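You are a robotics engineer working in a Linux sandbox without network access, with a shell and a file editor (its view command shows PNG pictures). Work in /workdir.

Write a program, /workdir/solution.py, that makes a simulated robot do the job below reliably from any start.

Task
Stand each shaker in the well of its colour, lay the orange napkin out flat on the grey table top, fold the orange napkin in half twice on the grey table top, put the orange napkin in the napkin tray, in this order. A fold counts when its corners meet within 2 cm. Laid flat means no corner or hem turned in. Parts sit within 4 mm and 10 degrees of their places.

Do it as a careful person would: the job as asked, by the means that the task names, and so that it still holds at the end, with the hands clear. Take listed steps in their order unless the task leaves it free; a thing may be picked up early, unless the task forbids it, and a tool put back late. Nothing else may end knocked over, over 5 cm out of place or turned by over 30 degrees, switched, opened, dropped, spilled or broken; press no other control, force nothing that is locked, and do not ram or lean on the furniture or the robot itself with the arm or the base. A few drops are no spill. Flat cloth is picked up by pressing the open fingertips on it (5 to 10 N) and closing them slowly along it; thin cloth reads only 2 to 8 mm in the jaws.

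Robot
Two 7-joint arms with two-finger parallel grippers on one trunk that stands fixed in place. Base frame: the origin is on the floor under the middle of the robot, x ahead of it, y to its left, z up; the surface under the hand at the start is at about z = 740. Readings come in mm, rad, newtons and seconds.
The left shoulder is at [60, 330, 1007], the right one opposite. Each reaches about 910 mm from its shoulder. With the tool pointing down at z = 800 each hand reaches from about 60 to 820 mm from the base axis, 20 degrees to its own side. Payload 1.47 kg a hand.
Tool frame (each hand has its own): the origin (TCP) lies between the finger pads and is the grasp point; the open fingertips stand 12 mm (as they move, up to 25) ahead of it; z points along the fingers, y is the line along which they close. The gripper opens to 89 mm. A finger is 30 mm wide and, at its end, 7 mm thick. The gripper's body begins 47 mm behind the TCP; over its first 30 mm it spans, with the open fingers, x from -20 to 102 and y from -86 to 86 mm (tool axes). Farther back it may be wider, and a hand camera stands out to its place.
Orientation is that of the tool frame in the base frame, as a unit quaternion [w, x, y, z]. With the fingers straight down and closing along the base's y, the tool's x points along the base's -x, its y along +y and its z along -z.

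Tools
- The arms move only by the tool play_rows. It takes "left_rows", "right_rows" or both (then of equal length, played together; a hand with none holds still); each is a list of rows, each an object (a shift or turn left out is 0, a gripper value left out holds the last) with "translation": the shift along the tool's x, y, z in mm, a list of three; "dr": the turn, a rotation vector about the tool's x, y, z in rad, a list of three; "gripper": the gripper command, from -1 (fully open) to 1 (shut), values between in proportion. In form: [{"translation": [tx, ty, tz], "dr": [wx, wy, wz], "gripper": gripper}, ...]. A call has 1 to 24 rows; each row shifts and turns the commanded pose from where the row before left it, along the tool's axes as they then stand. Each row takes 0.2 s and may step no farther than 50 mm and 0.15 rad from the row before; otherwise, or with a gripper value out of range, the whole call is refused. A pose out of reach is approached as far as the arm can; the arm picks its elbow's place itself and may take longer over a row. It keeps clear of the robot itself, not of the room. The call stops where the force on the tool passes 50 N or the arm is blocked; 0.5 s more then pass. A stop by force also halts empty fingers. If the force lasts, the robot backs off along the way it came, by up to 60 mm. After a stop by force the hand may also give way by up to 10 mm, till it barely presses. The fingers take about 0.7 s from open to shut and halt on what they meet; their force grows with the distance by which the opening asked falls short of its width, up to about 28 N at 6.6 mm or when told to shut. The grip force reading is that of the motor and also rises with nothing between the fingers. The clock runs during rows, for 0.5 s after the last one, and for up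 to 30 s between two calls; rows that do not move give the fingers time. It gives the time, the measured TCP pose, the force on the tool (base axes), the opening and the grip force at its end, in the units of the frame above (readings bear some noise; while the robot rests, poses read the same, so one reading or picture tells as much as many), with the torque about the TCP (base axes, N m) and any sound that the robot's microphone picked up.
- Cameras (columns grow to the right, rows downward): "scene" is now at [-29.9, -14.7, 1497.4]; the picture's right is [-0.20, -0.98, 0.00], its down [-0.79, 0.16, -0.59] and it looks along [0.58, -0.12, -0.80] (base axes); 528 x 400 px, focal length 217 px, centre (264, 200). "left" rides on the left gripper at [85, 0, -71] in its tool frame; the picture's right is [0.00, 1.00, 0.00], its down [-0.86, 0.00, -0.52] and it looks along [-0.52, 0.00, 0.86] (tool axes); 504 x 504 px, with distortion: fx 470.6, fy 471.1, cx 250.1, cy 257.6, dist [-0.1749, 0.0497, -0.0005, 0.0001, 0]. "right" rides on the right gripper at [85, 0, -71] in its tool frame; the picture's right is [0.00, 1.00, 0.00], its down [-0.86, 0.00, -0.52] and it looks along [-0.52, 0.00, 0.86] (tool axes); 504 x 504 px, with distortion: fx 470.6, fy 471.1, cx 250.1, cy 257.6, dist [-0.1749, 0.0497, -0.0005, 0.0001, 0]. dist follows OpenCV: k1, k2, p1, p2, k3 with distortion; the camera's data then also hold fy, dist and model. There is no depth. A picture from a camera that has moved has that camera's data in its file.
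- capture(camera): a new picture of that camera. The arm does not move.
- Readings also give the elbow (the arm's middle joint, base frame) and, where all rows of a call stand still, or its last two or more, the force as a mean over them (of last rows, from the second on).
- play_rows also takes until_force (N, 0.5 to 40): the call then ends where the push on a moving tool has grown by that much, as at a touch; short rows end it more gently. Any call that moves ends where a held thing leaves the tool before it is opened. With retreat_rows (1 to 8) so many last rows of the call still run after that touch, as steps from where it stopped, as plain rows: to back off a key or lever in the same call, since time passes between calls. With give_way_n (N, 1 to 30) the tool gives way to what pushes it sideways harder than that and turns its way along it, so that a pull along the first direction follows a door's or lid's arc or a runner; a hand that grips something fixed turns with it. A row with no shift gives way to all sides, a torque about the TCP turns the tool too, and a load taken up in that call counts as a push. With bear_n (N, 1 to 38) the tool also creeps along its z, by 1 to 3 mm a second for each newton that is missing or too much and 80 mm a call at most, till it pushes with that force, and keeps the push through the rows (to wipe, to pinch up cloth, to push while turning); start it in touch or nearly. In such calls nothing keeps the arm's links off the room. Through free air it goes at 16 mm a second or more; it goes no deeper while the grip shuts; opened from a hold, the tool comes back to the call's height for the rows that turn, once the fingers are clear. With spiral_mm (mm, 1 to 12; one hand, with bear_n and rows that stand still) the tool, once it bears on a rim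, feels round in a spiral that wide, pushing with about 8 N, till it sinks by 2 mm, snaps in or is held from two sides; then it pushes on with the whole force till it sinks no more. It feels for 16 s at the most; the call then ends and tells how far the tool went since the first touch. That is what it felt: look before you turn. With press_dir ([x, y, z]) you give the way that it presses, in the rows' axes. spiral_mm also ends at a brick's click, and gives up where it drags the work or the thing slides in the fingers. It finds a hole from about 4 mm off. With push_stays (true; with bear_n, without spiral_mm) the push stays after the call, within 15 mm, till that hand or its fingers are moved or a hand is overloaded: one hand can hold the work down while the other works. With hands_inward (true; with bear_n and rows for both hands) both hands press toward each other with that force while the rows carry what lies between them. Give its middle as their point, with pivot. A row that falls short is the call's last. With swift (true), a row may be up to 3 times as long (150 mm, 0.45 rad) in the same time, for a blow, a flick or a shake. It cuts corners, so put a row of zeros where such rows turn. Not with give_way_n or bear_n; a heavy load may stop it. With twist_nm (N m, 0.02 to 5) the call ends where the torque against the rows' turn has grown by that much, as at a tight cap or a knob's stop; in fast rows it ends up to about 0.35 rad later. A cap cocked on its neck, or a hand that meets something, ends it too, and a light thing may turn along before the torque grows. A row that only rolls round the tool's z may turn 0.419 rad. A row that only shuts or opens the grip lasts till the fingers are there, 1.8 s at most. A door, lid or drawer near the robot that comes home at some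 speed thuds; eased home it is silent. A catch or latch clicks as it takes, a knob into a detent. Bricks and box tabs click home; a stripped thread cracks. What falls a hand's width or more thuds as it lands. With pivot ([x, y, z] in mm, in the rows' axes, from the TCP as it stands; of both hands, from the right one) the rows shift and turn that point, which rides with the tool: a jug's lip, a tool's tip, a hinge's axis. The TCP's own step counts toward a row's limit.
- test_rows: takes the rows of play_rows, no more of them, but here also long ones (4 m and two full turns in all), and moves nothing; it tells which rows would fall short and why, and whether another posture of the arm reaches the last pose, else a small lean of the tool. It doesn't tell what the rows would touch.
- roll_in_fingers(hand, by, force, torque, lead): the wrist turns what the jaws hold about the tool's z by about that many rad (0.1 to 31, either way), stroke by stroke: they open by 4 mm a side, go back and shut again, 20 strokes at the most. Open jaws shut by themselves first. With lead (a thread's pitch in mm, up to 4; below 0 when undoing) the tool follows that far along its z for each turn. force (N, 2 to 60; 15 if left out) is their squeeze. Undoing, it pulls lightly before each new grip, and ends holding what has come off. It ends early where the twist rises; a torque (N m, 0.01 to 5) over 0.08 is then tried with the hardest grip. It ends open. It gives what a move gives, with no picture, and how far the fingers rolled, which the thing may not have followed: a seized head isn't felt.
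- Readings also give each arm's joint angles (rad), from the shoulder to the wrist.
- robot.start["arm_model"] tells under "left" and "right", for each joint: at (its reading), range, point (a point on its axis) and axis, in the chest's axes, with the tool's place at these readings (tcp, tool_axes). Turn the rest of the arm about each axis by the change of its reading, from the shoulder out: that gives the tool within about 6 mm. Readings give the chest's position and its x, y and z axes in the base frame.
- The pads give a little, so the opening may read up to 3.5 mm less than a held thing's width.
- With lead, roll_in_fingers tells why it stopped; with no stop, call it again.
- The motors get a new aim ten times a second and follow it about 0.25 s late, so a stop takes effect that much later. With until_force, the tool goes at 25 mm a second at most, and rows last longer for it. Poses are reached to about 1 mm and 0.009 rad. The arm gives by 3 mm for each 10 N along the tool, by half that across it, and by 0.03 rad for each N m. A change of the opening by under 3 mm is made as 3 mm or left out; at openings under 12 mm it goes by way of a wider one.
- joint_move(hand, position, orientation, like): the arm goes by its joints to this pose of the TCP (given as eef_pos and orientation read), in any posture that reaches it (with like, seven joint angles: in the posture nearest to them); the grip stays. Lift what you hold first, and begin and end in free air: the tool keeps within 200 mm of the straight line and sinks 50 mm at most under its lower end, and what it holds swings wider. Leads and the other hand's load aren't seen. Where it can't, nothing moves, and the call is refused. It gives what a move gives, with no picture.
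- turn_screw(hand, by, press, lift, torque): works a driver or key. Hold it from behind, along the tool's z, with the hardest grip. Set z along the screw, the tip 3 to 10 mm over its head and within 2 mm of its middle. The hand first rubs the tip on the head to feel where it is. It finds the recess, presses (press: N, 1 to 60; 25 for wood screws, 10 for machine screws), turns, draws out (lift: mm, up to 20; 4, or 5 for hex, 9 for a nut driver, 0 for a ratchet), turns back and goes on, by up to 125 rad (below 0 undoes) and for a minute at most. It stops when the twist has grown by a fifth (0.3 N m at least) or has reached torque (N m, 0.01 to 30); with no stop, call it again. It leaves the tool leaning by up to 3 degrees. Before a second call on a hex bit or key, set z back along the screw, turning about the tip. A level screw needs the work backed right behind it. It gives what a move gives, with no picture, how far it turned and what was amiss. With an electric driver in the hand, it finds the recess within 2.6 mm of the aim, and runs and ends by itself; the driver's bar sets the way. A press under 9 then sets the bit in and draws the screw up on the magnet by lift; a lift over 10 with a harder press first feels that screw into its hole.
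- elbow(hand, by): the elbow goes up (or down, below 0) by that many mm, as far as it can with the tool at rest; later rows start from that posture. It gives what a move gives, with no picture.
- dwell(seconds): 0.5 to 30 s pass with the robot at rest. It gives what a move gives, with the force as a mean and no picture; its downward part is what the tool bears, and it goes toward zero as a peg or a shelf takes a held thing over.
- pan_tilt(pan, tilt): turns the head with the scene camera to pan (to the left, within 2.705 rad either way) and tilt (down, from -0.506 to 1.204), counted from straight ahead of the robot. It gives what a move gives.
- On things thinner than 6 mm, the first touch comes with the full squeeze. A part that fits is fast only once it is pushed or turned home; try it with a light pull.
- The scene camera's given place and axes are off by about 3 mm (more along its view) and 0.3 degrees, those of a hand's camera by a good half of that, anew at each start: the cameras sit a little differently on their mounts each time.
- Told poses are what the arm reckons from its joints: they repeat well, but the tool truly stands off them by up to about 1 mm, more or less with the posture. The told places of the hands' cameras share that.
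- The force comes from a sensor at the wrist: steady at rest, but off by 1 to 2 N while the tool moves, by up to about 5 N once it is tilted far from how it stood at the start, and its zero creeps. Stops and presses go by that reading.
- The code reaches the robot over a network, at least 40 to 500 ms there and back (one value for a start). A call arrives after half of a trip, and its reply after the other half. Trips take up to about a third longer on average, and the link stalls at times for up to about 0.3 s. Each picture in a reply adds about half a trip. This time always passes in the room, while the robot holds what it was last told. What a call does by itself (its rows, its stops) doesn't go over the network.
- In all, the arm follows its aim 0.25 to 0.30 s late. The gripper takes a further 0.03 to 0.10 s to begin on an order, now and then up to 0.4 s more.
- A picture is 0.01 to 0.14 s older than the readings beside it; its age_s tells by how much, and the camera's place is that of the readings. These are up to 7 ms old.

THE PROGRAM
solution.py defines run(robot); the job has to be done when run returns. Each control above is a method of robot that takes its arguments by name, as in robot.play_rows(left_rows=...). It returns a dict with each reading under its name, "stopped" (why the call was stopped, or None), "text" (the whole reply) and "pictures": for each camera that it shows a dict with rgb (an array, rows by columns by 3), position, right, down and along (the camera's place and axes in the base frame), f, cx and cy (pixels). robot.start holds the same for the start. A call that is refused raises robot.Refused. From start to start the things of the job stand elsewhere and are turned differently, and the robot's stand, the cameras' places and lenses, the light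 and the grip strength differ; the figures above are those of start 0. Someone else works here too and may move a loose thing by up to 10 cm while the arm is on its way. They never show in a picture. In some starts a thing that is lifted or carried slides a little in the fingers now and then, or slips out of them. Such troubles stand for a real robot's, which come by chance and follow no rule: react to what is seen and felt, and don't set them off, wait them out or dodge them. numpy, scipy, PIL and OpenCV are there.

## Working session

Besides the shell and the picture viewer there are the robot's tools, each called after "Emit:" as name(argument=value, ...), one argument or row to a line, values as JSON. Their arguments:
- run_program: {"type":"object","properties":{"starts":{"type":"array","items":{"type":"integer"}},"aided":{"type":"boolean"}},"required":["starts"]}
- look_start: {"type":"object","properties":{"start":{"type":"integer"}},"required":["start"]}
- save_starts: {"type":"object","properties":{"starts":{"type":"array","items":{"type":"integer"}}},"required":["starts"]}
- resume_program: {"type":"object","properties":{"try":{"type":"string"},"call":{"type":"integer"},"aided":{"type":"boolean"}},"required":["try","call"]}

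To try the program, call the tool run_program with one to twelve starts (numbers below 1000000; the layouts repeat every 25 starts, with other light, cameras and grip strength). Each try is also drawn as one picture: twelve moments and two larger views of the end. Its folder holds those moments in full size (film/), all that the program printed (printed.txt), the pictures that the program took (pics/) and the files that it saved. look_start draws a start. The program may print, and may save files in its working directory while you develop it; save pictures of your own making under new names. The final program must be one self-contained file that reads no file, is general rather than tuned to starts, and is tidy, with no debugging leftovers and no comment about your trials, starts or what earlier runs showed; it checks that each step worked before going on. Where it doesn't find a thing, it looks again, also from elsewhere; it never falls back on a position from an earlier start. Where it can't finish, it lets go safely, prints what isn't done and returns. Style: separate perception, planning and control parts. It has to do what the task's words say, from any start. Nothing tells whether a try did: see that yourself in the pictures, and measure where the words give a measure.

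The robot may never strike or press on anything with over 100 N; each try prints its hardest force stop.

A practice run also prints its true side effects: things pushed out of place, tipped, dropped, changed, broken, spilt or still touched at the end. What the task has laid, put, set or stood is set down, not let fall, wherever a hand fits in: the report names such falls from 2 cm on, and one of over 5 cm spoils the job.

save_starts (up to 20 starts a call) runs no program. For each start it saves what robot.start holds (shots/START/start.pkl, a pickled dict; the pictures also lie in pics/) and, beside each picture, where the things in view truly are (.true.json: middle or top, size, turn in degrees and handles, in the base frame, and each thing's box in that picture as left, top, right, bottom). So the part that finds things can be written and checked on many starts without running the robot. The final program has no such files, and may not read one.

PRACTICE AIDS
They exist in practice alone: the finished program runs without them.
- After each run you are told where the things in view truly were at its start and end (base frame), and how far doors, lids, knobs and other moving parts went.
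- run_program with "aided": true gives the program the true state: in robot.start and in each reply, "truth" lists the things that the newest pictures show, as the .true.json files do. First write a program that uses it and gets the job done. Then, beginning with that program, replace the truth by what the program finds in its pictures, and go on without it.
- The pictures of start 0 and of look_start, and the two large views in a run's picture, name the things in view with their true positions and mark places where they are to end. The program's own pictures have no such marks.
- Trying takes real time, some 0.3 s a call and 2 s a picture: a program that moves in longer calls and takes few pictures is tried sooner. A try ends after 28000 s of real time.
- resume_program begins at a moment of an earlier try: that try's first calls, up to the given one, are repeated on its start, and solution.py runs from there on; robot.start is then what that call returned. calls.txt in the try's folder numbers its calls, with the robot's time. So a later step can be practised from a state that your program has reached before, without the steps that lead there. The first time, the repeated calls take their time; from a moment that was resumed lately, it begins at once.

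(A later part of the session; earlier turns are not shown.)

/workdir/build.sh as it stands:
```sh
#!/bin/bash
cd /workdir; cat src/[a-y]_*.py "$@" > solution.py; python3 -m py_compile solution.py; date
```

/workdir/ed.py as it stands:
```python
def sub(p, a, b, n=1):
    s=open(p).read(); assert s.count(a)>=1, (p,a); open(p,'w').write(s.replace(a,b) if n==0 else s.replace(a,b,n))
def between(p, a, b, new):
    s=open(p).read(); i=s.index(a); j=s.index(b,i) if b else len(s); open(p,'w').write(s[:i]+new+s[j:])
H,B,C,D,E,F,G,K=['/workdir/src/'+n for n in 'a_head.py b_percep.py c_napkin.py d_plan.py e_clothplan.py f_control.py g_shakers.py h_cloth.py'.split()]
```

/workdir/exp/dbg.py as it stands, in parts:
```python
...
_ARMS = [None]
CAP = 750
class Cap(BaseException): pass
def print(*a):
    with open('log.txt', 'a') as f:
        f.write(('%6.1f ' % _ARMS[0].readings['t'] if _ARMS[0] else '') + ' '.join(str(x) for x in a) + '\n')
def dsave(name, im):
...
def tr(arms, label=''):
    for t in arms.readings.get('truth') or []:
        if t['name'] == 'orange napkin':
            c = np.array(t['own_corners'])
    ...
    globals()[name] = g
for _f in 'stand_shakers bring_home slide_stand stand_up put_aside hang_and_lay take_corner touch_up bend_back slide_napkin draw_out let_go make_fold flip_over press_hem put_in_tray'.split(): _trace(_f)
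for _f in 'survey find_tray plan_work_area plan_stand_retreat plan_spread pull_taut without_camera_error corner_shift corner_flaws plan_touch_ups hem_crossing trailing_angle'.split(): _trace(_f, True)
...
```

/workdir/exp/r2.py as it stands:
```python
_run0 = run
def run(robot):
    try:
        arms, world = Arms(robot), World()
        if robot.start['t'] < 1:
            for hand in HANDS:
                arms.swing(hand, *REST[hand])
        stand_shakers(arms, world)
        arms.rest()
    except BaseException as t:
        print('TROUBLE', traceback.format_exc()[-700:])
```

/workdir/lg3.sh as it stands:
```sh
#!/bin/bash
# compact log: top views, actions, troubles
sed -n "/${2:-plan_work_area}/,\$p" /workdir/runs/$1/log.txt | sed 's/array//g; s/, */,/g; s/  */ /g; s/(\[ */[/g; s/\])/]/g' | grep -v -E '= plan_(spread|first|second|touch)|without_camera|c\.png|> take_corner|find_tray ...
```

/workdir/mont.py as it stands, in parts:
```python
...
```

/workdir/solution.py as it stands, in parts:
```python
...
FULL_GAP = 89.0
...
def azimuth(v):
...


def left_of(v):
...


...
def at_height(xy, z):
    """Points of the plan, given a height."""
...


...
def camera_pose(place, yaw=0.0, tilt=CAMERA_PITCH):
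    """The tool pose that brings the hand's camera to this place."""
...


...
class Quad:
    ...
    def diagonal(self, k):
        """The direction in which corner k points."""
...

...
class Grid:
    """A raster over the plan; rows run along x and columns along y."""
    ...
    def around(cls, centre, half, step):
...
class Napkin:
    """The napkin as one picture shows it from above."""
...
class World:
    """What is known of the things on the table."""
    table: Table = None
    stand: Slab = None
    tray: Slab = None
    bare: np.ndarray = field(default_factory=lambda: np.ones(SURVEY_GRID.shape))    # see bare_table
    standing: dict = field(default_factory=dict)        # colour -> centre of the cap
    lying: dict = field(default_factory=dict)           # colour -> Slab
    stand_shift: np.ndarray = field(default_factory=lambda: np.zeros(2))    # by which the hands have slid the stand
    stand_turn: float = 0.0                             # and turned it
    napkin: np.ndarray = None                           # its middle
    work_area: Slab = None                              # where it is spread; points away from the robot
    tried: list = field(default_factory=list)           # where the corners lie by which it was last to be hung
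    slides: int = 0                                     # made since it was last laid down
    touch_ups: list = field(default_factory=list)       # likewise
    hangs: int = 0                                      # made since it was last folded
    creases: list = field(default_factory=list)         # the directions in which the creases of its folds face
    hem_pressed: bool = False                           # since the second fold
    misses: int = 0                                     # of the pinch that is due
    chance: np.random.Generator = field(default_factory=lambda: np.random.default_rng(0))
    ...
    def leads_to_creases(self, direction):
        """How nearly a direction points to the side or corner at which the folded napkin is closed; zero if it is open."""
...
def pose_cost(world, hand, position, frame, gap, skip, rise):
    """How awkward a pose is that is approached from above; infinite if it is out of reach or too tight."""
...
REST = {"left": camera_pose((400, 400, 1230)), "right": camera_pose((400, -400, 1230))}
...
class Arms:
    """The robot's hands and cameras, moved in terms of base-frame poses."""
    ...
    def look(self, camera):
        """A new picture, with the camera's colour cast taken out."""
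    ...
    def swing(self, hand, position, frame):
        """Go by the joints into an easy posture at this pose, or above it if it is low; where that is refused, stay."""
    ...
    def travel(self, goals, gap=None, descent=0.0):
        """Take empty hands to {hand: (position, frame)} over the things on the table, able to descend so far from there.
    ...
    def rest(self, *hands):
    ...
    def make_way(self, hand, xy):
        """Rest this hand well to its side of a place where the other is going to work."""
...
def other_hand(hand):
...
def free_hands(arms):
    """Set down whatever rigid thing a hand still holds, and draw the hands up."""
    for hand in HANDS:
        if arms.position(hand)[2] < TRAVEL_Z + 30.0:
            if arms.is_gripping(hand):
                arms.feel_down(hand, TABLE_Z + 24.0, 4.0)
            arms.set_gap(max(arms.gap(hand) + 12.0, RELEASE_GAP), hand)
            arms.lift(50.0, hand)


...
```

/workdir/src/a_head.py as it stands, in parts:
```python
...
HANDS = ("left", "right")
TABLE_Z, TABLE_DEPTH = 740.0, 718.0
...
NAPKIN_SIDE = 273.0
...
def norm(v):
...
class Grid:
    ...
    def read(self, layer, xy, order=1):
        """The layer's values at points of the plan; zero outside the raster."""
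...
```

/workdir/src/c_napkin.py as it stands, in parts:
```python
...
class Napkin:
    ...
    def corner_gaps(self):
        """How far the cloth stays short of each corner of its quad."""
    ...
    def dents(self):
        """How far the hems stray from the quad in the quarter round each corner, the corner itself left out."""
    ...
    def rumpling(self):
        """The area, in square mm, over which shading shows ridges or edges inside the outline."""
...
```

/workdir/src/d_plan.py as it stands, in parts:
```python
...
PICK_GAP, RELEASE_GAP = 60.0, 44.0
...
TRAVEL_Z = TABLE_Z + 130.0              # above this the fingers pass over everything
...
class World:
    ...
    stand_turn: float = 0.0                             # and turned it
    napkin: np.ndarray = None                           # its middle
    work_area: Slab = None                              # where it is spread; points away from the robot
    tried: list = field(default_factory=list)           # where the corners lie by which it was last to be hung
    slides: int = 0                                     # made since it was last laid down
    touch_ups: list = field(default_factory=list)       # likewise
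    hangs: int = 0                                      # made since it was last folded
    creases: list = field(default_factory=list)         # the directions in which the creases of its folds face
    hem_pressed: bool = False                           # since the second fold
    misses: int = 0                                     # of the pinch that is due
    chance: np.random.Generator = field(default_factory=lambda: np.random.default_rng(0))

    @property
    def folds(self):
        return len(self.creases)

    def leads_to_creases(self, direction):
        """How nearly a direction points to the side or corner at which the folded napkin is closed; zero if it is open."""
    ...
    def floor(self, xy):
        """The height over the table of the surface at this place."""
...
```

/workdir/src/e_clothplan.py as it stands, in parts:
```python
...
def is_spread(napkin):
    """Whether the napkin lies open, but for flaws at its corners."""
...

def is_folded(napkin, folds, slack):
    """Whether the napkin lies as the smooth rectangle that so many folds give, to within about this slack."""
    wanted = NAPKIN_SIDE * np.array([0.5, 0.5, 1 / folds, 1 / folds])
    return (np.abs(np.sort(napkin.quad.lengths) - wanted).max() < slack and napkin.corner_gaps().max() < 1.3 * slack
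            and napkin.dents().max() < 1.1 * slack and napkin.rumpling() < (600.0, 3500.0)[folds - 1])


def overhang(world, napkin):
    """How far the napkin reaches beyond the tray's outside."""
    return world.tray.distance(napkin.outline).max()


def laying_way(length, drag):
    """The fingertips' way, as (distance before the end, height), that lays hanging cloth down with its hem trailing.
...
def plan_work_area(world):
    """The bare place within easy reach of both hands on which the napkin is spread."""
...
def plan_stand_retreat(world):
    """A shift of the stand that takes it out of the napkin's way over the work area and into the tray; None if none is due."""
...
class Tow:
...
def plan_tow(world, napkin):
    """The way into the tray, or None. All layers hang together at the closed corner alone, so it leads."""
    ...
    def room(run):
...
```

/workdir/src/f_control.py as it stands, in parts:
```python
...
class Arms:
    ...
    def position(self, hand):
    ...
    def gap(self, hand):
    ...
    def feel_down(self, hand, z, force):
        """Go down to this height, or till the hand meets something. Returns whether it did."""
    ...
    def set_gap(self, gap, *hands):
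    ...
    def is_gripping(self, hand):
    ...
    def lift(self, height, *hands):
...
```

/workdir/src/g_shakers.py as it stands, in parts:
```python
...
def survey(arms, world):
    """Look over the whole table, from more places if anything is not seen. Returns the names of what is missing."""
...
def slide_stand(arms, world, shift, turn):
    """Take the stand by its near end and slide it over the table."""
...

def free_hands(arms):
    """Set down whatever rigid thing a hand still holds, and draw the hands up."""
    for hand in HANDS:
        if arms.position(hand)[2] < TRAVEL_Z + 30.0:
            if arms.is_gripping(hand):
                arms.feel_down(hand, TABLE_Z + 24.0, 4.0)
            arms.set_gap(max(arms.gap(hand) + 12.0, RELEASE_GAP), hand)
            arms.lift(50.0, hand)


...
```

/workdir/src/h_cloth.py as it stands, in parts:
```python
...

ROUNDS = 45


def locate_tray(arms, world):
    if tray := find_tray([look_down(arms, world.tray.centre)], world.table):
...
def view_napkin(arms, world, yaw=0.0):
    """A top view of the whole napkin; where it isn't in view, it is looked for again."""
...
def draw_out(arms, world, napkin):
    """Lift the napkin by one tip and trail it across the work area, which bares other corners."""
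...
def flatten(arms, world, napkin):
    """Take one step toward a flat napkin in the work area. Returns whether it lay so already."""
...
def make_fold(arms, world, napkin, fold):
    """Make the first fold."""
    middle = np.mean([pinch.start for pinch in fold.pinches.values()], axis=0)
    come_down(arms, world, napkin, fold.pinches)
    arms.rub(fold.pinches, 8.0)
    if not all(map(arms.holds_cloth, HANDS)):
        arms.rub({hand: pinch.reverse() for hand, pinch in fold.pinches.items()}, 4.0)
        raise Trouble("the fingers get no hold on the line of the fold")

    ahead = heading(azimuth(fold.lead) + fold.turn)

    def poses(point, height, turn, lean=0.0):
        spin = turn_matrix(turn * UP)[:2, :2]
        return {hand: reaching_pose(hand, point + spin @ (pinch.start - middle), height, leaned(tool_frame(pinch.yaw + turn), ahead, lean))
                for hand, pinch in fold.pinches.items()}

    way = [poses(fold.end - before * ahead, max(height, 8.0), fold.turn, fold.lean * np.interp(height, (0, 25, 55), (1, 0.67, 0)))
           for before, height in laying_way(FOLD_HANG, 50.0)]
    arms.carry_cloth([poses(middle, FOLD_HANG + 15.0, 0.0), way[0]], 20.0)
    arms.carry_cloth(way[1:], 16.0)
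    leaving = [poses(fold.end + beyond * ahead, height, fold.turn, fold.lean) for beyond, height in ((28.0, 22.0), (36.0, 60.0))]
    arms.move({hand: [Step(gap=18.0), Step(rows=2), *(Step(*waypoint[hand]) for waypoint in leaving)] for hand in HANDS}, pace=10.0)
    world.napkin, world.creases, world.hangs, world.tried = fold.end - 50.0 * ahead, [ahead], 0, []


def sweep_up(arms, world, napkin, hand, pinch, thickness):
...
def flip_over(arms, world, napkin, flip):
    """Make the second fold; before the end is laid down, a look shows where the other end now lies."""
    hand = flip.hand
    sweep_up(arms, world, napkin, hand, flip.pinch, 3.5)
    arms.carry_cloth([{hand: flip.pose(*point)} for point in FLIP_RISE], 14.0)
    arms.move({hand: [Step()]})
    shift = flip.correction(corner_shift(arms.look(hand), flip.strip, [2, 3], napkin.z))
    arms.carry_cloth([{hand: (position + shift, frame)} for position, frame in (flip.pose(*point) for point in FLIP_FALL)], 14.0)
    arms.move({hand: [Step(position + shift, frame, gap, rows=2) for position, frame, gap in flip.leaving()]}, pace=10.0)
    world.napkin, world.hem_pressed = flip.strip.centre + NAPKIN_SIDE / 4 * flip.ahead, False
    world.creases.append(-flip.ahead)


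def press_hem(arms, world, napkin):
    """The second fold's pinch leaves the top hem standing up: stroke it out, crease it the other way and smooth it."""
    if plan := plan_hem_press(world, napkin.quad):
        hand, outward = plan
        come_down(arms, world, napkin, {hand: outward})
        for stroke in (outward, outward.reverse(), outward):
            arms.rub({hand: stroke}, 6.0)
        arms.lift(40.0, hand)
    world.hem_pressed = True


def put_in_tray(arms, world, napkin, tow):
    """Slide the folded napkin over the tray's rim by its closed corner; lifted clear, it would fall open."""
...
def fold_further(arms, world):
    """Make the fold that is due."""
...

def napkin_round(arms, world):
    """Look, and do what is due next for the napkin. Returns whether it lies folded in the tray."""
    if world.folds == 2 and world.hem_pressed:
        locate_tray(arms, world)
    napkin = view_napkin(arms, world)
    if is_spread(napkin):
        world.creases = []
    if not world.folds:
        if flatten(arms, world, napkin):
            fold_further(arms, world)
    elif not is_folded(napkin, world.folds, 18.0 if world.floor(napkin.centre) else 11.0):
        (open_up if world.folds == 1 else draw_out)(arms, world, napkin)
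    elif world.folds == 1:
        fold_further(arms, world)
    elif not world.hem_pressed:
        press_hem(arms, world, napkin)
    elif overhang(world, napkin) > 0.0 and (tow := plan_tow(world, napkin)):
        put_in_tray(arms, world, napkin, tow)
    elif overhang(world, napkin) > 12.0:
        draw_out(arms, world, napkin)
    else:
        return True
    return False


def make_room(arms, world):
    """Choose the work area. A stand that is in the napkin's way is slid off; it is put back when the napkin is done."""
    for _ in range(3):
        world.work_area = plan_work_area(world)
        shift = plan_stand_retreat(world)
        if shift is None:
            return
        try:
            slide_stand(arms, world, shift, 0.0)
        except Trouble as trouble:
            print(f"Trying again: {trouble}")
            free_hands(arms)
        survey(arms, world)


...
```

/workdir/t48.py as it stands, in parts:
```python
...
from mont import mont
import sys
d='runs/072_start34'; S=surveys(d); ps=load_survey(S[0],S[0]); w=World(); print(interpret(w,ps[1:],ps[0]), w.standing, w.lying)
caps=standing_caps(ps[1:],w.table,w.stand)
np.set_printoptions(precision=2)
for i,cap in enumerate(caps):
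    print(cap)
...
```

```bash
cd /workdir && cat > t60.py <<'EOF'
import glob,re,numpy as np,ast
rows=[]
for f in sorted(glob.glob('runs/0[5-7]*/log.txt')):
    L=open(f).read().split('\n')
    last=''
    for i,l in enumerate(L):
        m0=re.search(r'> (make_fold|flip_over|press_hem|put_in_tray|hang_and_lay|draw_out|let_go)',l)
        if m0: last=m0.group(1)
        m=re.search(r'(n\d+)\.png area ([\d.]+) (cut)? *len \[(.*?)\] gaps \[(.*?)\] dents \[(.*?)\] rum (\d+)',l)
        if m and i+1<len(L) and 'TRUTH' in L[i+1] and last in('make_fold','flip_over','press_hem','put_in_tray'):
            c=np.array(ast.literal_eval(re.search(r'(\[\[.*?\]\])',L[i+1]).group(1)),float)
            D=np.linalg.norm(c[:,None]-c[None],axis=-1)
            if last=='make_fold':
                d=min(max(D[0,1],D[2,3]),max(D[0,3],D[1,2]))
            else: d=D.max()
            v=lambda s:np.array(s.split(),float)
            rows.append((last,f[5:-8],m.group(1),d,int(m.group(7)),np.sort(v(m.group(4))),v(m.group(5)).max(),v(m.group(6)).max(),float(m.group(2))))
for k in ('make_fold','flip_over','press_hem','put_in_tray'):
    seen=set()
    print(k)
    for r in sorted(rows,key=lambda r:r[3]):
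        if r[0]==k and (r[1],round(r[3])) not in seen:
            seen.add((r[1],round(r[3])))
            print('  %s %s d=%3.0f rum=%4d len=%s gap=%.0f dent=%.0f a=%.3f'%(r[1],r[2],r[3],r[4],r[5].round().astype(int),r[6],r[7],r[8]))
EOF
python3 t60.py
```

```text
make_fold
  064_start14 n0355 d=  6 rum=   0 len=[136 136 274 275] gap=3 dent=1 a=0.507
  071_start43 n0690 d=  7 rum=   0 len=[136 137 276 278] gap=2 dent=1 a=0.513
  071_start45 n0277 d=  7 rum=   0 len=[136 136 267 277] gap=8 dent=3 a=0.500
  064_start0 n0419 d=  8 rum=   0 len=[135 136 272 273] gap=3 dent=2 a=0.501
  064_start22 n0345 d=  8 rum=   0 len=[135 136 272 273] gap=6 dent=2 a=0.501
  064_start17 n0473 d=  9 rum=   0 len=[135 136 273 274] gap=5 dent=2 a=0.500
  076_start48 n0600 d=  9 rum=  70 len=[134 135 271 273] gap=10 dent=2 a=0.493
  071_start37 n0491 d= 10 rum=   0 len=[134 135 272 272] gap=4 dent=2 a=0.496
  064_start24 n0319 d= 11 rum=   0 len=[134 135 271 274] gap=4 dent=2 a=0.496
  076_start33 n0545 d= 11 rum=   0 len=[134 136 271 276] gap=3 dent=1 a=0.501
  064_start13 n0372 d= 12 rum=   0 len=[136 136 271 278] gap=6 dent=1 a=0.505
  071_start45 n0621 d= 12 rum=   0 len=[132 135 271 273] gap=7 dent=3 a=0.494
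  071_start33 n0350 d= 13 rum= 150 len=[135 137 274 275] gap=14 dent=3 a=0.498
  064_start9 n0860 d= 18 rum=   0 len=[134 137 274 275] gap=6 dent=2 a=0.504
  064_start9 n0475 d= 22 rum= 378 len=[130 135 269 280] gap=7 dent=3 a=0.492
flip_over
  064_start14 n0390 d=  8 rum= 513 len=[135 136 138 140] gap=3 dent=1 a=0.256
  064_start24 n0355 d= 15 rum= 354 len=[133 135 136 139] gap=5 dent=1 a=0.251
  071_start37 n0529 d= 16 rum= 449 len=[133 135 135 135] gap=4 dent=2 a=0.247
  064_start13 n0409 d= 17 rum= 772 len=[134 134 136 138] gap=3 dent=3 a=0.249
  071_start43 n0725 d= 18 rum= 834 len=[137 138 139 139] gap=4 dent=1 a=0.260
  064_start22 n0381 d= 23 rum= 625 len=[133 133 137 139] gap=5 dent=4 a=0.249
  064_start0 n0456 d= 23 rum= 902 len=[133 135 137 139] gap=5 dent=1 a=0.251
  076_start48 n0637 d= 24 rum=1192 len=[132 134 134 137] gap=4 dent=1 a=0.245
  064_start17 n0512 d= 25 rum= 621 len=[136 137 137 137] gap=6 dent=1 a=0.253
  064_start9 n0904 d= 27 rum=1117 len=[125 136 136 138] gap=5 dent=2 a=0.243
  076_start33 n0578 d= 28 rum=1009 len=[133 135 135 136] gap=5 dent=2 a=0.247
  071_start45 n0651 d= 33 rum=2081 len=[136 136 137 139] gap=7 dent=1 a=0.254
  071_start33 n0381 d= 47 rum=2153 len=[132 134 137 140] gap=9 dent=4 a=0.248
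  071_start45 n0307 d=153 rum=2267 len=[132 133 147 176] gap=8 dent=11 a=0.287
press_hem
  071_start43 n0749 d= 11 rum=  43 len=[138 139 139 139] gap=5 dent=1 a=0.262
  067_start22 n0406 d= 11 rum=  29 len=[132 135 137 138] gap=5 dent=2 a=0.250
  076_start48 n0670 d= 12 rum= 200 len=[133 135 136 136] gap=4 dent=1 a=0.248
  066_start22 n0405 d= 13 rum=  80 len=[131 135 138 141] gap=5 dent=2 a=0.253
  076_start33 n0608 d= 13 rum= 105 len=[135 136 136 138] gap=5 dent=1 a=0.252
  071_start45 n0677 d= 13 rum= 175 len=[135 136 139 142] gap=5 dent=1 a=0.258
  071_start37 n0556 d= 27 rum=  88 len=[135 136 137 139] gap=5 dent=1 a=0.253
  071_start33 n0407 d= 37 rum=2069 len=[132 135 140 142] gap=8 dent=3 a=0.252
put_in_tray
  076_start33 n0646 d=  9 rum= 247 len=[134 135 141 141] gap=7 dent=1 a=0.258
  071_start43 n0791 d= 10 rum= 187 len=[133 138 138 142] gap=5 dent=1 a=0.257
  064_start14 n0415 d= 11 rum= 168 len=[134 134 137 142] gap=6 dent=1 a=0.254
  064_start24 n0403 d= 12 rum= 107 len=[133 135 135 138] gap=11 dent=3 a=0.246
  064_start13 n0436 d= 13 rum= 355 len=[134 135 137 143] gap=5 dent=2 a=0.255
  067_start22 n0435 d= 13 rum= 678 len=[127 132 136 139] gap=13 dent=5 a=0.239
  076_start48 n0717 d= 13 rum= 389 len=[134 134 139 140] gap=5 dent=2 a=0.253
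  064_start0 n0484 d= 15 rum= 594 len=[132 135 136 141] gap=6 dent=3 a=0.251
  070_start22 n0414 d= 15 rum= 422 len=[134 138 138 142] gap=6 dent=2 a=0.260
  071_start45 n0765 d= 17 rum= 779 len=[129 136 142 147] gap=9 dent=3 a=0.257
  066_start22 n0453 d= 18 rum= 664 len=[128 134 138 145] gap=6 dent=2 a=0.250
  064_start22 n0429 d= 18 rum= 682 len=[133 134 138 141] gap=5 dent=2 a=0.251
  071_start37 n0601 d= 19 rum=  76 len=[133 136 137 144] gap=5 dent=2 a=0.255
  064_start17 n0540 d= 23 rum= 587 len=[133 135 139 139] gap=5 dent=2 a=0.252
  071_start33 n0441 d= 25 rum=2104 len=[129 137 140 158] gap=11 dent=4 a=0.264
```

```bash
cd /workdir && for r in 071_start37 071_start33 071_start45 076_start48 076_start33 071_start43; do echo $r; grep -A1 -E "n0[0-9]+\.png area 0\.(2[0-9]|49|50|51)" runs/$r/log.txt | grep -E "TRUTH|area" | sed -E 's/ len.*rum/ rum/; s/ mid.*//; s/ sides.*//' | paste - - | sed 's/  */ /g' | cut -c1-170 | tail -7; done
```

```text
071_start37
 491.3 n0491.png area 0.496 rum 0	 491.3 TRUTH [[328, -57, 741], [331, -329, 750], [333, -334, 741], [331, -63, 741]] 0.51 751.0
 495.0 n0495.png area 0.497 rum 0	 495.0 TRUTH [[328, -57, 741], [331, -329, 750], [333, -334, 741], [331, -63, 741]] 0.51 751.0
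 499.8 n0499.png area 0.496 rum 0	 499.8 TRUTH [[328, -57, 741], [331, -329, 750], [333, -334, 741], [331, -63, 741]] 0.51 751.0
 529.0 n0529.png area 0.247 rum 449	 529.0 TRUTH [[329, -48, 741], [334, -45, 741], [333, -50, 756], [332, -54, 741]] 0.27 760.0
 556.8 n0556.png area 0.253 rum 88	 556.8 TRUTH [[328, -54, 741], [330, -50, 741], [331, -67, 762], [331, -60, 741]] 0.26 762.0
 601.2 n0601.png area 0.255 rum 76	 601.2 TRUTH [[529, -427, 746], [529, -424, 747], [529, -433, 764], [528, -431, 746]] 0.26 766.0
071_start33
 350.8 n0350.png area 0.498 rum 150	 350.8 TRUTH [[380, 59, 743], [383, 50, 752], [379, -221, 741], [377, -212, 741]] 0.51 763.0
 353.6 n0353.png area 0.498 rum 270	 353.6 TRUTH [[380, 59, 743], [383, 50, 752], [379, -221, 741], [377, -212, 741]] 0.51 763.0
 357.7 n0357.png area 0.497 rum 133	 357.7 TRUTH [[380, 59, 743], [383, 50, 752], [379, -221, 741], [377, -212, 741]] 0.51 763.0
 381.6 n0381.png area 0.248 rum 2153	 381.6 TRUTH [[378, 64, 743], [382, 58, 751], [394, 72, 747], [400, 30, 767]] 0.26 784.0
 407.7 n0407.png area 0.252 rum 2069	 407.7 TRUTH [[376, 61, 741], [387, 44, 749], [388, 67, 742], [397, 39, 762]] 0.27 779.0
 441.5 n0441.png area 0.264 rum 2104	 441.5 TRUTH [[549, -328, 761], [562, -339, 759], [567, -318, 751], [571, -338, 753]] 0.27 771.0
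 475.9 n0475.png area 0.255 rum 3177	 475.9 TRUTH [[443, -50, 741], [495, -93, 749], [336, -121, 741], [345, -140, 744]] 0.26 784.0
071_start45
 624.2 n0624.png area 0.492 rum 0	 624.2 TRUTH [[332, -214, 746], [340, -222, 741], [336, 51, 741], [333, 55, 741]] 0.5 758.0
 628.0 n0628.png area 0.491 rum 0	 628.0 TRUTH [[332, -214, 746], [340, -222, 741], [336, 51, 741], [333, 55, 741]] 0.5 758.0
 651.7 n0651.png area 0.254 rum 2081	 651.7 TRUTH [[331, 67, 752], [334, 45, 763], [330, 64, 741], [328, 70, 742]] 0.26 763.0
 677.5 n0677.png area 0.258 rum 175	 677.5 TRUTH [[320, 64, 750], [326, 70, 752], [325, 70, 741], [321, 74, 741]] 0.27 756.0
 702.9 n0702.png area 0.258 rum 198	 702.9 TRUTH [[333, 52, 750], [339, 57, 752], [337, 57, 741], [334, 62, 741]] 0.27 756.0
 730.4 n0730.png area 0.257 rum 237	 730.4 TRUTH [[352, 35, 750], [357, 40, 752], [354, 41, 741], [352, 45, 741]] 0.27 756.0
 765.7 n0765.png area 0.257 rum 779	 765.7 TRUTH [[532, -295, 757], [533, -299, 757], [522, -291, 746], [525, -290, 749]] 0.26 770.0
076_start48
 600.6 n0600.png area 0.493 rum 70	 600.6 TRUTH [[425, 205, 743], [433, -66, 747], [428, -72, 743], [427, 206, 741]] 0.51 752.0
 603.7 n0603.png area 0.492 rum 66	 603.7 TRUTH [[425, 205, 743], [433, -66, 747], [428, -72, 743], [427, 206, 741]] 0.51 752.0
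 608.0 n0608.png area 0.492 rum 81	 608.0 TRUTH [[425, 205, 743], [433, -66, 747], [428, -72, 743], [427, 206, 741]] 0.51 752.0
 637.3 n0637.png area 0.245 rum 1192	 637.3 TRUTH [[424, 214, 743], [430, 210, 755], [428, 204, 763], [425, 214, 741]] 0.27 763.0
 670.0 n0670.png area 0.248 rum 200	 670.0 TRUTH [[416, 214, 741], [421, 215, 743], [418, 209, 751], [418, 215, 741]] 0.26 754.0
 717.0 n0717.png area 0.253 rum 389	 717.0 TRUTH [[642, -147, 747], [646, -149, 748], [641, -156, 756], [641, -147, 746]] 0.26 759.0
076_start33
 545.3 n0545.png area 0.501 rum 0	 545.3 TRUTH [[375, 53, 743], [382, -215, 752], [380, -217, 741], [380, 56, 741]] 0.52 752.0
 548.0 n0548.png area 0.500 rum 0	 548.0 TRUTH [[375, 53, 743], [382, -215, 752], [380, -217, 741], [380, 56, 741]] 0.52 752.0
 551.8 n0551.png area 0.499 rum 0	 551.8 TRUTH [[375, 53, 743], [382, -215, 752], [380, -217, 741], [380, 56, 741]] 0.52 752.0
 578.4 n0578.png area 0.247 rum 1009	 578.4 TRUTH [[376, 55, 744], [382, 66, 742], [379, 47, 763], [379, 58, 741]] 0.27 763.0
 608.8 n0608.png area 0.252 rum 105	 608.8 TRUTH [[376, 53, 743], [378, 65, 741], [377, 54, 748], [379, 56, 741]] 0.26 763.0
 646.6 n0646.png area 0.258 rum 247	 646.6 TRUTH [[553, -317, 747], [558, -309, 746], [558, -314, 753], [554, -317, 746]] 0.27 765.0
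071_start43
 690.0 n0690.png area 0.513 rum 0	 690.0 TRUTH [[433, 253, 741], [436, -20, 747], [437, -23, 741], [435, 248, 741]] 0.51 747.0
 693.3 n0693.png area 0.511 rum 0	 693.3 TRUTH [[433, 253, 741], [436, -20, 747], [437, -23, 741], [435, 248, 741]] 0.51 747.0
 697.8 n0697.png area 0.512 rum 0	 697.8 TRUTH [[433, 253, 741], [436, -20, 747], [437, -23, 741], [435, 248, 741]] 0.51 747.0
 725.1 n0725.png area 0.260 rum 834	 725.1 TRUTH [[435, 249, 742], [435, 253, 750], [438, 251, 757], [437, 243, 741]] 0.26 760.0
 749.3 n0749.png area 0.262 rum 43	 749.3 TRUTH [[435, 251, 741], [432, 255, 741], [432, 250, 750], [436, 246, 741]] 0.26 757.0
 791.7 n0791.png area 0.257 rum 187	 791.7 TRUTH [[611, -101, 746], [611, -101, 747], [611, -103, 755], [609, -106, 746]] 0.26 761.0
```

```bash
cd /workdir && ls runs/071_start33/*.png | tr '\n' ' ' | sed 's#runs/071_start33/##g'; cd runs/071_start33 && python3 ../../mont.py ../../m0.png 4 1.3 n0350.png n0381.png n0407.png n0441.png ../071_start37/n0529.png ../071_start37/n0556.png ../071_start45/n0651.png ../071_start45/n0677.png; cd ../..; ./lg3.sh 071_start33 plan_work_area 170 | head -50
```

```text
film.png n0160.png n0168c.png n0180c.png n0196c.png n0231.png n0236c.png n0248c.png n0284.png n0288c.png n0296c.png n0307.png n0311c.png n0315.png n0319.png n0350.png n0353.png n0357.png n0372c.png n0381.png n0407.png n0441.png n0444c.png n0475.png n0482c.png n0495c.png n0531.png n0534c.png n0546.png n0550c.png n0566.png n0572c.png n0584c.png n0635.png n0641c.png n0654.png n0657c.png n0662.png n0669c.png n0681c.png n0720.png n0726c.png n0739c.png n0777.png n0780c.png n0789c.png  152.4 = plan_work_area Slab(centre=[442.,-84.],yaw=0.0,size=(273.0,273.0),top=740.0)
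 152.4 = plan_stand_retreat None
 160.3 n0160.png area 0.381 len [132.4 209.5 173.8 190.5] gaps [ 3.2 23.8 17.1 40.4] dents [25.5 12. 11.3 24.8] rum 6763
 160.3 TRUTH [[353,-253,741],[361,-400,742],[493,-409,741],[452,-224,741]] 0.39 786.0
 160.3 > hang_and_lay call 106 []
 231.9 n0231.png area 0.927 len [261.2 245.5 280. 264.2] gaps [4.3 9.8 7.3 2.8] dents [2.5 8.6 4.3 1.8] rum 1549
 231.9 TRUTH [[342,30,745],[301,-211,755],[521,-300,741],[597,-40,747]] 0.92 755.0
 231.9 > hang_and_lay call 137 []
 284.4 n0284.png area 0.974 len [267.2 270.2 270.3 268.6] gaps [11.4 3.5 5.1 1.4] dents [3. 1.4 2. 0.7] rum 1
 284.4 TRUTH [[583,57,741],[325,31,754],[311,-224,741],[585,-213,741]] 0.97 754.0
 288.1 = corner_flaws ([11.7,4.2,2.1,-1. ],[4.7,0. ,0. ,1.4])
 288.1 > touch_up call 165 ['stroke',corner=0,gap=11)]
 307.5 n0307.png area 0.980 len [270.2 270.2 269.5 267.8] gaps [0.9 3.6 4.6 2.3] dents [2.3 0.9 2.4 0.8] rum 0
 307.5 TRUTH [[583,56,741],[314,45,750],[311,-224,741],[585,-213,741]] 0.98 750.0
 311.2 = corner_flaws ([2.7,4.1,1.9,-2.1],[6.8,0. ,0. ,0.9])
 315.2 n0315.png area 0.981 len [269.8 269.7 270.2 268.3] gaps [0.9 3.3 5.3 1.8] dents [2.3 0.7 2.5 0.9] rum 0
 315.2 TRUTH [[583,56,741],[314,45,750],[311,-224,741],[585,-213,741]] 0.98 750.0
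 319.1 n0319.png area 0.980 len [270.4 270. 269.2 267.7] gaps [0.7 3.6 4.5 1.6] dents [2.4 1.6 2. 0.7] rum 0
 319.1 TRUTH [[583,56,741],[314,45,750],[311,-224,741],[585,-213,741]] 0.98 750.0
 319.1 > make_fold call 181 []
 350.8 n0350.png area 0.498 len [275.3 137.1 274.2 134.6] gaps [ 3.8 5.4 13.9 13.7] dents [3.4 2.5 1.4 1.7] rum 150
 350.8 TRUTH [[380,59,743],[383,50,752],[379,-221,741],[377,-212,741]] 0.51 763.0
 353.6 n0353.png area 0.498 len [274.9 136.8 276. 134.3] gaps [ 3.6 4.9 13.9 13.8] dents [3.1 2.3 1.4 1.7] rum 270
 353.6 TRUTH [[380,59,743],[383,50,752],[379,-221,741],[377,-212,741]] 0.51 763.0
 357.7 n0357.png area 0.497 len [275.6 136.9 273.1 134.3] gaps [ 3. 5.4 13.9 13.8] dents [3.6 2.2 1.4 1.2] rum 133
 357.7 TRUTH [[380,59,743],[383,50,752],[379,-221,741],[377,-212,741]] 0.51 763.0
 357.7 > flip_over call 196 []
 372.4 = corner_shift [0. 0.]
 381.6 n0381.png area 0.248 len [137.3 140. 132. 133.7] gaps [6.7 4.2 4.6 8.6] dents [3.8 0.7 2.9 4.4] rum 2153
 381.6 TRUTH [[378,64,743],[382,58,751],[394,72,747],[400,30,767]] 0.26 784.0
 381.6 > press_hem call 208 []
 407.7 n0407.png area 0.252 len [139.6 142.3 134.7 131.8] gaps [7.9 5. 6.2 6.7] dents [1.9 0.7 2.7 3.3] rum 2069
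 407.7 TRUTH [[376,61,741],[387,44,749],[388,67,742],[397,39,762]] 0.27 779.0
 407.7 > put_in_tray call 221 []
 424.0 = trailing_angle -0.12302201029811943
 424.0 TRUTH tow [ 525.5 -257.2] [[424,-143,741],[434,-162,749],[436,-141,743],[439,-165,755]] 0.23 794.0
 424.0 true angle -0.06
 426.5 = trailing_angle -0.040317297984888256
 426.5 TRUTH tow [ 569.2 -301.3] [[450,-203,741],[463,-219,749],[462,-199,744],[467,-220,750]] 0.23 800.0
 426.5 true angle 0.09
 429.0 = trailing_angle 0.038313737060191144
 429.0 TRUTH tow [ 611.6 -343.9] [[478,-253,742],[492,-265,751],[497,-245,741],[501,-265,745]] 0.24 800.0
 429.0 true angle 0.16
 441.5 n0441.png area 0.264 len [139.7 137.3 128.6 158.3] gaps [10.6 2.6 10.2 8.7] dents [1.6 2.3 3. 4.5] rum 2104
 441.5 TRUTH [[549,-328,761],[562,-339,759],[567,-318,751],[571,-338,753]] 0.27 771.0
 441.5 > draw_out call 247 []
 475.9 n0475.png area 0.255 len [109.9 214.2 80.2 190.8] gaps [24.7 14.9 15.3 1.2] dents [20.9 10.5 6. 7.9] rum 3177
 475.9 TRUTH [[443,-50,741],[495,-93,749],[336,-121,741],[345,-140,744]] 0.26 784.0
 475.9 > hang_and_lay call 263 []
 509.1 STOPPED stopped in row 17 (right hand): the held thing left the tool; the commanded pose is now the measured one
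```

View /workdir/m0.png

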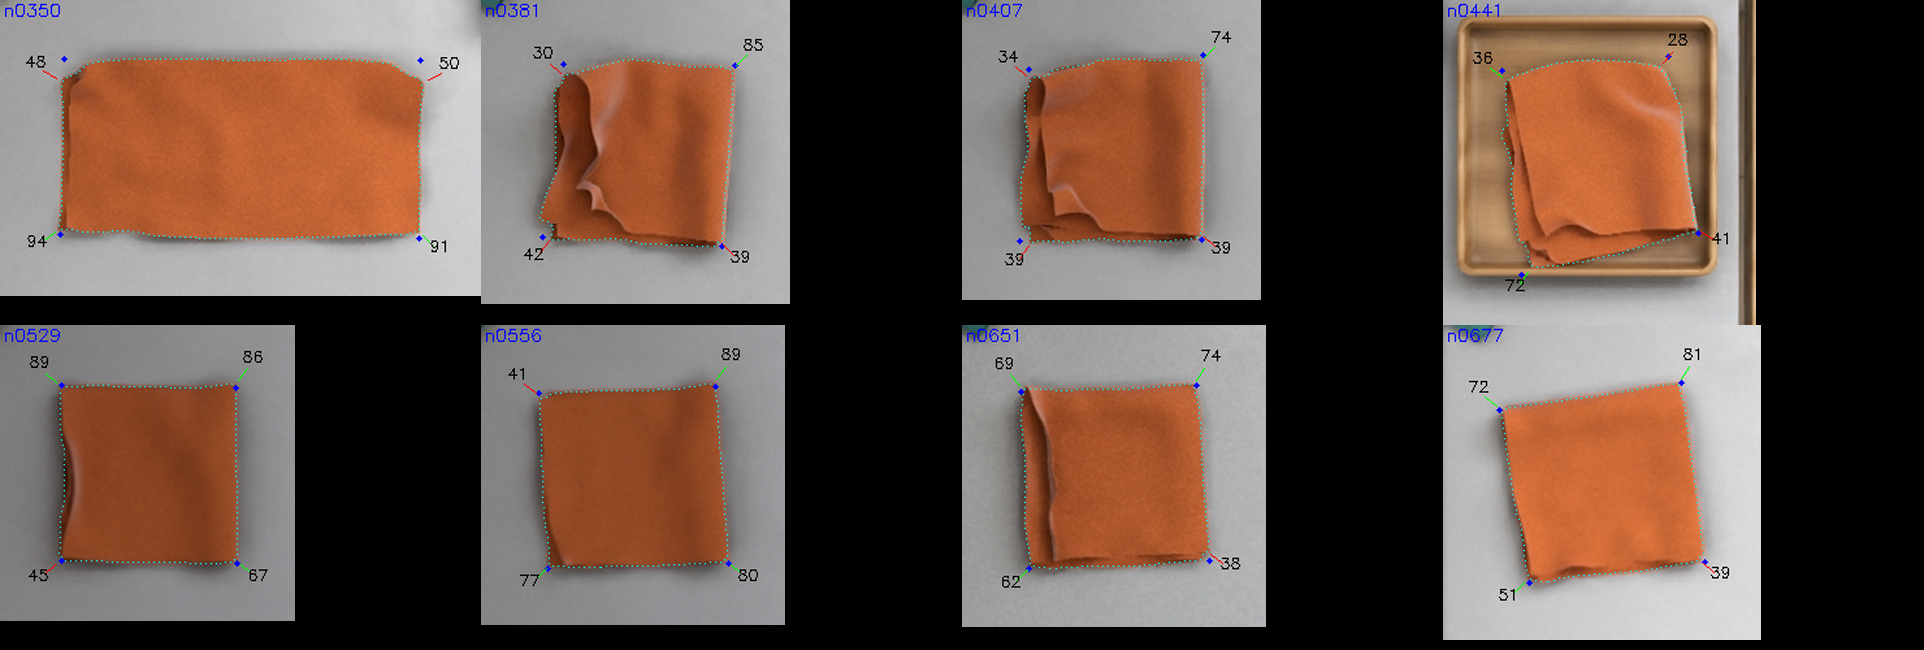

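```bash
cd /workdir && for d in runs/064* runs/071* runs/076*; do echo $d $(stat -c %y $d/pics/000_scene.png 2>/dev/null | cut -c12-19) $(stat -c %y $d/log.txt | cut -c12-19) $(tail -1 $d/log.txt | cut -c1-8) $(ls $d/pics/*.png | wc -l); done; nproc; grep -n "press_hem" runs/071_start37/log.txt runs/076_start33/log.txt runs/076_start48/log.txt runs/071_start45/log.txt; tail -5 runs/076_start48/printed.txt; ls runs/076_start48
```

```text
runs/064_start0 00:00:00 04:38:35 502.6 = 87
runs/064_start12 00:00:00 04:29:50 359.6 G 76
runs/064_start13 00:00:00 04:38:14 444.3 = 73
runs/064_start14 00:00:00 04:36:36 423.2 = 71
runs/064_start17 00:00:00 04:42:27 550.5 = 74
runs/064_start22 00:00:00 05:17:43 1165.6 G 111
runs/064_start24 00:00:00 05:27:41 1254.0 G 111
runs/064_start9 00:00:00 05:39:20 1409.0 G 114
runs/071_start26 00:00:00 07:13:01 512.5 G 158
runs/071_start33 00:00:00 07:41:22 91
runs/071_start34 00:00:00 07:16:17 654.3 G 96
runs/071_start37 00:00:00 07:24:49 612.0 = 79
runs/071_start40 00:00:00 07:13:24 521.5 G 148
runs/071_start43 00:00:00 07:27:44 112
runs/071_start45 00:00:00 07:35:57 780.6 = 102
runs/071_start48 00:00:00 07:31:49 86
runs/076_start33 00:00:00 09:01:04 659.4 = 79
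runs/076_start34 00:00:00 08:51:36 116
runs/076_start43 00:00:00 08:57:42 90
runs/076_start48 00:00:00 09:01:21 731.6 = 80
2
runs/071_start37/log.txt:90: 529.0 > press_hem call 234 []
runs/076_start33/log.txt:135: 578.4 > press_hem call 337 []
runs/076_start48/log.txt:112: 637.3 > press_hem call 333 []
runs/071_start45/log.txt:172: 651.7 > press_hem call 332 []
calls.txt
film
film.png
joints.txt
log.txt
n0273.png
n0277c.png
n0295.png
n0304c.png
n0317c.png
n0332c.png
n0378.png
n0387c.png
n0401c.png
n0417c.png
n0464.png
n0471c.png
n0480c.png
n0494c.png
n0513c.png
n0532.png
n0540c.png
n0549.png
n0553.png
n0600.png
n0603.png
n0608.png
n0625c.png
n0637.png
n0670.png
n0717.png
pics
printed.txt
solution.py
```

```bash
cd /workdir && cp -r src src_bak11 && python3 - <<'EOF'
from ed import *
# fold checks
between(E,'def is_folded(','def overhang(','''def is_folded(napkin, folds, slack):
    """Whether the napkin's outline is the rectangle that so many folds give, to within about this slack."""
    wanted = NAPKIN_SIDE * np.array([0.5, 0.5, 1 / folds, 1 / folds])
    return (np.abs(np.sort(napkin.quad.lengths) - wanted).max() < slack and napkin.corner_gaps().max() < 1.3 * slack
            and napkin.dents().max() < slack)


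def is_smooth(napkin, folds):
    """Whether the top layer of the folded napkin lies down and out to its corners."""
    return napkin.rumpling() < (350.0, 1300.0)[folds - 1]


''')
sub(D,'''    hem_pressed: bool = False                           # since the second fold
''','''    first_folds: int = 0                                # made so far
    presses: int = 0                                    # of the top hem since the second fold
''')
sub(K,'''    world.napkin, world.creases, world.hangs, world.tried = fold.end - 50.0 * ahead, [ahead], 0, []
''','''    world.napkin, world.creases, world.hangs, world.tried = fold.end - 50.0 * ahead, [ahead], 0, []
    world.first_folds += 1
''')
sub(K,'world.napkin, world.hem_pressed = flip.strip.centre + NAPKIN_SIDE / 4 * flip.ahead, False','world.napkin, world.presses = flip.strip.centre + NAPKIN_SIDE / 4 * flip.ahead, 0')
sub(K,'    world.hem_pressed = True\n','    world.presses += 1\n')
between(K,'def napkin_round(','def make_room(','''def napkin_round(arms, world):
    """Look, and do what is due next for the napkin. Returns whether it lies folded in the tray."""
    if world.folds == 2 and world.presses:
        locate_tray(arms, world)
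    napkin = view_napkin(arms, world)
    if is_spread(napkin):
        world.creases = []
    if not world.folds:
        if flatten(arms, world, napkin):
            fold_further(arms, world)
        return False
    in_tray, smooth = bool(world.floor(napkin.centre)), is_smooth(napkin, world.folds)
    square = is_folded(napkin, world.folds, 8.0 + min(world.first_folds, 4) + 5.0 * in_tray)
    if square and world.folds == 2 and not in_tray and world.presses < (1 if smooth else 2):
        press_hem(arms, world, napkin)
    elif not (square and smooth):
        (open_up if world.folds == 1 else draw_out)(arms, world, napkin)
    elif world.folds == 1:
        fold_further(arms, world)
    elif overhang(world, napkin) > 0.0 and (tow := plan_tow(world, napkin)):
        put_in_tray(arms, world, napkin, tow)
    elif overhang(world, napkin) > 12.0:
        draw_out(arms, world, napkin)
    else:
        return True
    return False


''')
between(K,'def make_room(',None,'''def room_round(arms, world):
    """Choose the work area, and slide the stand off if it is in the napkin's way. Returns whether there is room."""
    world.work_area = plan_work_area(world)
    shift = plan_stand_retreat(world)
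    if shift is not None:
        slide_stand(arms, world, shift, 0.0)
        survey(arms, world)
    return shift is None
''')
sub(K,'''ROUNDS = 45


''','')
between(G,'def free_hands(',None,'''def free_hands(arms, world):
    """Set down whatever rigid thing a hand still holds, draw the hands up and look again."""
    for hand in HANDS:
        if arms.position(hand)[2] < TRAVEL_Z + 30.0:
            if arms.is_gripping(hand):
                arms.feel_down(hand, TABLE_Z + 24.0, 4.0)
            arms.set_gap(max(arms.gap(hand) + 12.0, RELEASE_GAP), hand)
            arms.lift(50.0, hand)
''')
EOF
cat src/i_run.py; tail -30 src/g_shakers.py
```

```text
# ---- the whole job -----------------------------------------------------------------------------------

def run(robot):
    arms, world = Arms(robot), World()
    steps = [(stand_shakers, "standing each shaker in its well"),
             (do_napkin, "laying the napkin flat, folding it twice and putting it in the tray"),
             (stand_shakers, "checking that the shakers are still in their wells")]
    try:
        for hand in HANDS:
            arms.swing(hand, *REST[hand])
        while steps:
            steps[0][0](arms, world)
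            steps.pop(0)
        arms.rest()
    except (Trouble, robot.Refused) as trouble:
        print(f"Giving up: {trouble}. Not done: " + "; ".join(what for _, what in steps))
        for hand in HANDS:
            arms.set_gap(FULL_GAP if arms.position(hand)[2] > TRAVEL_Z else RELEASE_GAP, hand)
        arms.lift(60.0, *HANDS)
def shaker_round(arms, world):
    """Look, and do what is due next for the shakers. Returns whether they are all home."""
    if missing := survey(arms, world):
        raise Trouble("not in view: " + ", ".join(missing))
    todo = [colour for colour in COLOURS if not world.is_home(colour)]
    if fallen := next((colour for colour, shaker in world.lying.items()
                       if plan_stand_up(world, colour, shaker) or plan_relay(world, colour)), None):
        stand_up(arms, world, fallen)
    elif not all(well_in_reach(world.stand, colour) for colour in todo):
        shift = plan_stand_shift(world)
        if shift is None:
            raise Trouble("the far wells cannot be brought within reach")
        slide_stand(arms, world, *shift)
    elif todo:
        seat_standing_shakers(arms, world)
    elif norm(world.stand_shift) > 8.0 or abs(world.stand_turn) > 0.05:
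        slide_stand(arms, world, -world.stand_shift, -world.stand_turn)
    else:
        return True
    return False


def free_hands(arms, world):
    """Set down whatever rigid thing a hand still holds, draw the hands up and look again."""
    for hand in HANDS:
        if arms.position(hand)[2] < TRAVEL_Z + 30.0:
            if arms.is_gripping(hand):
                arms.feel_down(hand, TABLE_Z + 24.0, 4.0)
            arms.set_gap(max(arms.gap(hand) + 12.0, RELEASE_GAP), hand)
            arms.lift(50.0, hand)
```

```bash
cd /workdir && python3 - <<'EOF'
from ed import *
sub(G,'''    """Set down whatever rigid thing a hand still holds, draw the hands up and look again."""''','''    """Set down whatever rigid thing a hand still holds, and draw the hands up."""''')
between(K,'def room_round(',None,'''def room_round(arms, world):
    """Choose the work area, and slide the stand off if it is in the napkin's way. Returns whether that is settled."""
    if world.retreats:
        survey(arms, world)
    world.work_area = plan_work_area(world)
    shift = plan_stand_retreat(world) if world.retreats < 3 else None
    if shift is not None:
        world.retreats += 1
        slide_stand(arms, world, shift, 0.0)
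    return shift is None
''')
sub(D,'''    napkin: np.ndarray = None                           # its middle
''','''    retreats: int = 0                                   # of the stand from the napkin's way
    napkin: np.ndarray = None                           # its middle
''')
open('src/i_run.py','w').write('''

# ---- the whole job -----------------------------------------------------------------------------------

JOB = (     # each step: its round, how to let go after trouble, the most rounds it may take, and what it does
    (shaker_round, free_hands, 24, "stand each shaker in its well"),
    (room_round, free_hands, 6, "make room for the napkin"),
    (napkin_round, let_go, 60, "lay the napkin flat, fold it twice and put it in the tray"),
    (shaker_round, free_hands, 24, "see that the stand is in its place and the shakers in their wells"),
)


def persist(arms, world, do_round, recover, rounds):
    """Repeat a round of looking and acting till it finds its step done. Returns whether it did."""
    for _ in range(rounds):
        try:
            if do_round(arms, world):
                return True
        except Exception as trouble:    # a refused call or an unreadable picture is met like any other trouble
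            print(f"Trying again: {trouble}")
            with suppress(Trouble, arms.robot.Refused):
                recover(arms, world)
    return False


def run(robot):
    arms, world = Arms(robot), World()
    for hand in HANDS:
        arms.swing(hand, *REST[hand])
    for number, (do_round, recover, rounds, _) in enumerate(JOB):
        if not persist(arms, world, do_round, recover, rounds):
            print("Not done: " + "; ".join(step[-1] for step in JOB[number:]))
            break
    with suppress(Trouble, robot.Refused):
        arms.rest()
''')
sub('exp/dbg.py','CAP = 750','CAP = 1100')
sub('exp/dbg.py',"for _f in 'stand_shakers bring_home","for _f in 'bring_home")
sub('exp/dbg.py',"""def print(*a):
    with open('log.txt', 'a') as f:
""","""import sys
def print(*a):
    if sys.exc_info()[0] not in (None, Trouble, Cap) and str(a[0]).startswith('Trying'): a = a + ('UNEXPECTED', traceback.format_exc()[-900:])
    with open('log.txt', 'a') as f:
""")
open('exp/r1.py','w').write('''def low_look(arms, world, quad):
    k = min(range(4), key=lambda k: world.leads_to_creases(quad.diagonal(k)))
    out, corner = quad.diagonal(k), quad.corners[k]
    pose = camera_pose(at_height(corner - 230.0 * out, TABLE_Z + 105.0), azimuth(-out), -0.45)
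    costs = sorted((pose_cost(world, hand, *pose, FULL_GAP, (), 100.0), hand) for hand in HANDS)
    print('low look', corner, out, costs)
    if costs[0][0] < math.inf:
        hand = costs[0][1]
        arms.make_way(other_hand(hand), corner)
        arms.travel({hand: pose}, FULL_GAP)
        picture = arms.look(hand)
        close = Napkin(picture, Grid.around(corner + 30 * out, 110, 0.7), TABLE_Z)
        off = close.outline - corner
        print('   PROTRUSION %.1f' % (off[np.abs(off @ left_of(out)) < 22.0] @ out).max(), picture.place); tr(arms, 'low')
_pt0 = plan_tow
def plan_tow(world, napkin):
    if not world.floor(napkin.centre) and not world.misses:
        low_look(_ARMS[0], world, napkin.quad)
    return _pt0(world, napkin)
_run0 = run
def run(robot):
    try:
        if robot.start['t'] < 1:
            return _run0(robot)
        arms, world = Arms(robot), World()
        survey(arms, world)
        persist(arms, world, *JOB[1][:3])
        print('done', persist(arms, world, *JOB[2][:3]))
        arms.rest()
    except BaseException as t:
        print('TROUBLE', traceback.format_exc()[-700:])
''')
open('exp/r2.py','w').write('''JOB = JOB[:1]
''')
EOF
python3 - <<'EOF'
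import math
# which hand could take the low look?  yaw of the camera side against the hand's outward yaw
print('ok')
EOF
./build.sh exp/dbg.py exp/r1.py; python3 -c "
import solution as s
print(s.JOB[0])"; python3 -m pyflakes solution.py 2>/dev/null | head
```

```text
ok
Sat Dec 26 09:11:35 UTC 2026
(<function shaker_round at 0x7f628c16d080>, <function free_hands at 0x7f628c16d120>, 24, 'stand each shaker in its well')
```

```bash
cd /workdir && python3 - <<'EOF'
from ed import *
sub('exp/r1.py',"""    if not world.floor(napkin.centre) and not world.misses:
        low_look(_ARMS[0], world, napkin.quad)
""","""    if not world.floor(napkin.centre) and not world.misses:
        try: low_look(_ARMS[0], world, napkin.quad)
        except Exception as e: print('low look failed', e)
""")
EOF
./build.sh exp/dbg.py exp/r1.py
```

```text
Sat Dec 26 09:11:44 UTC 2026
```

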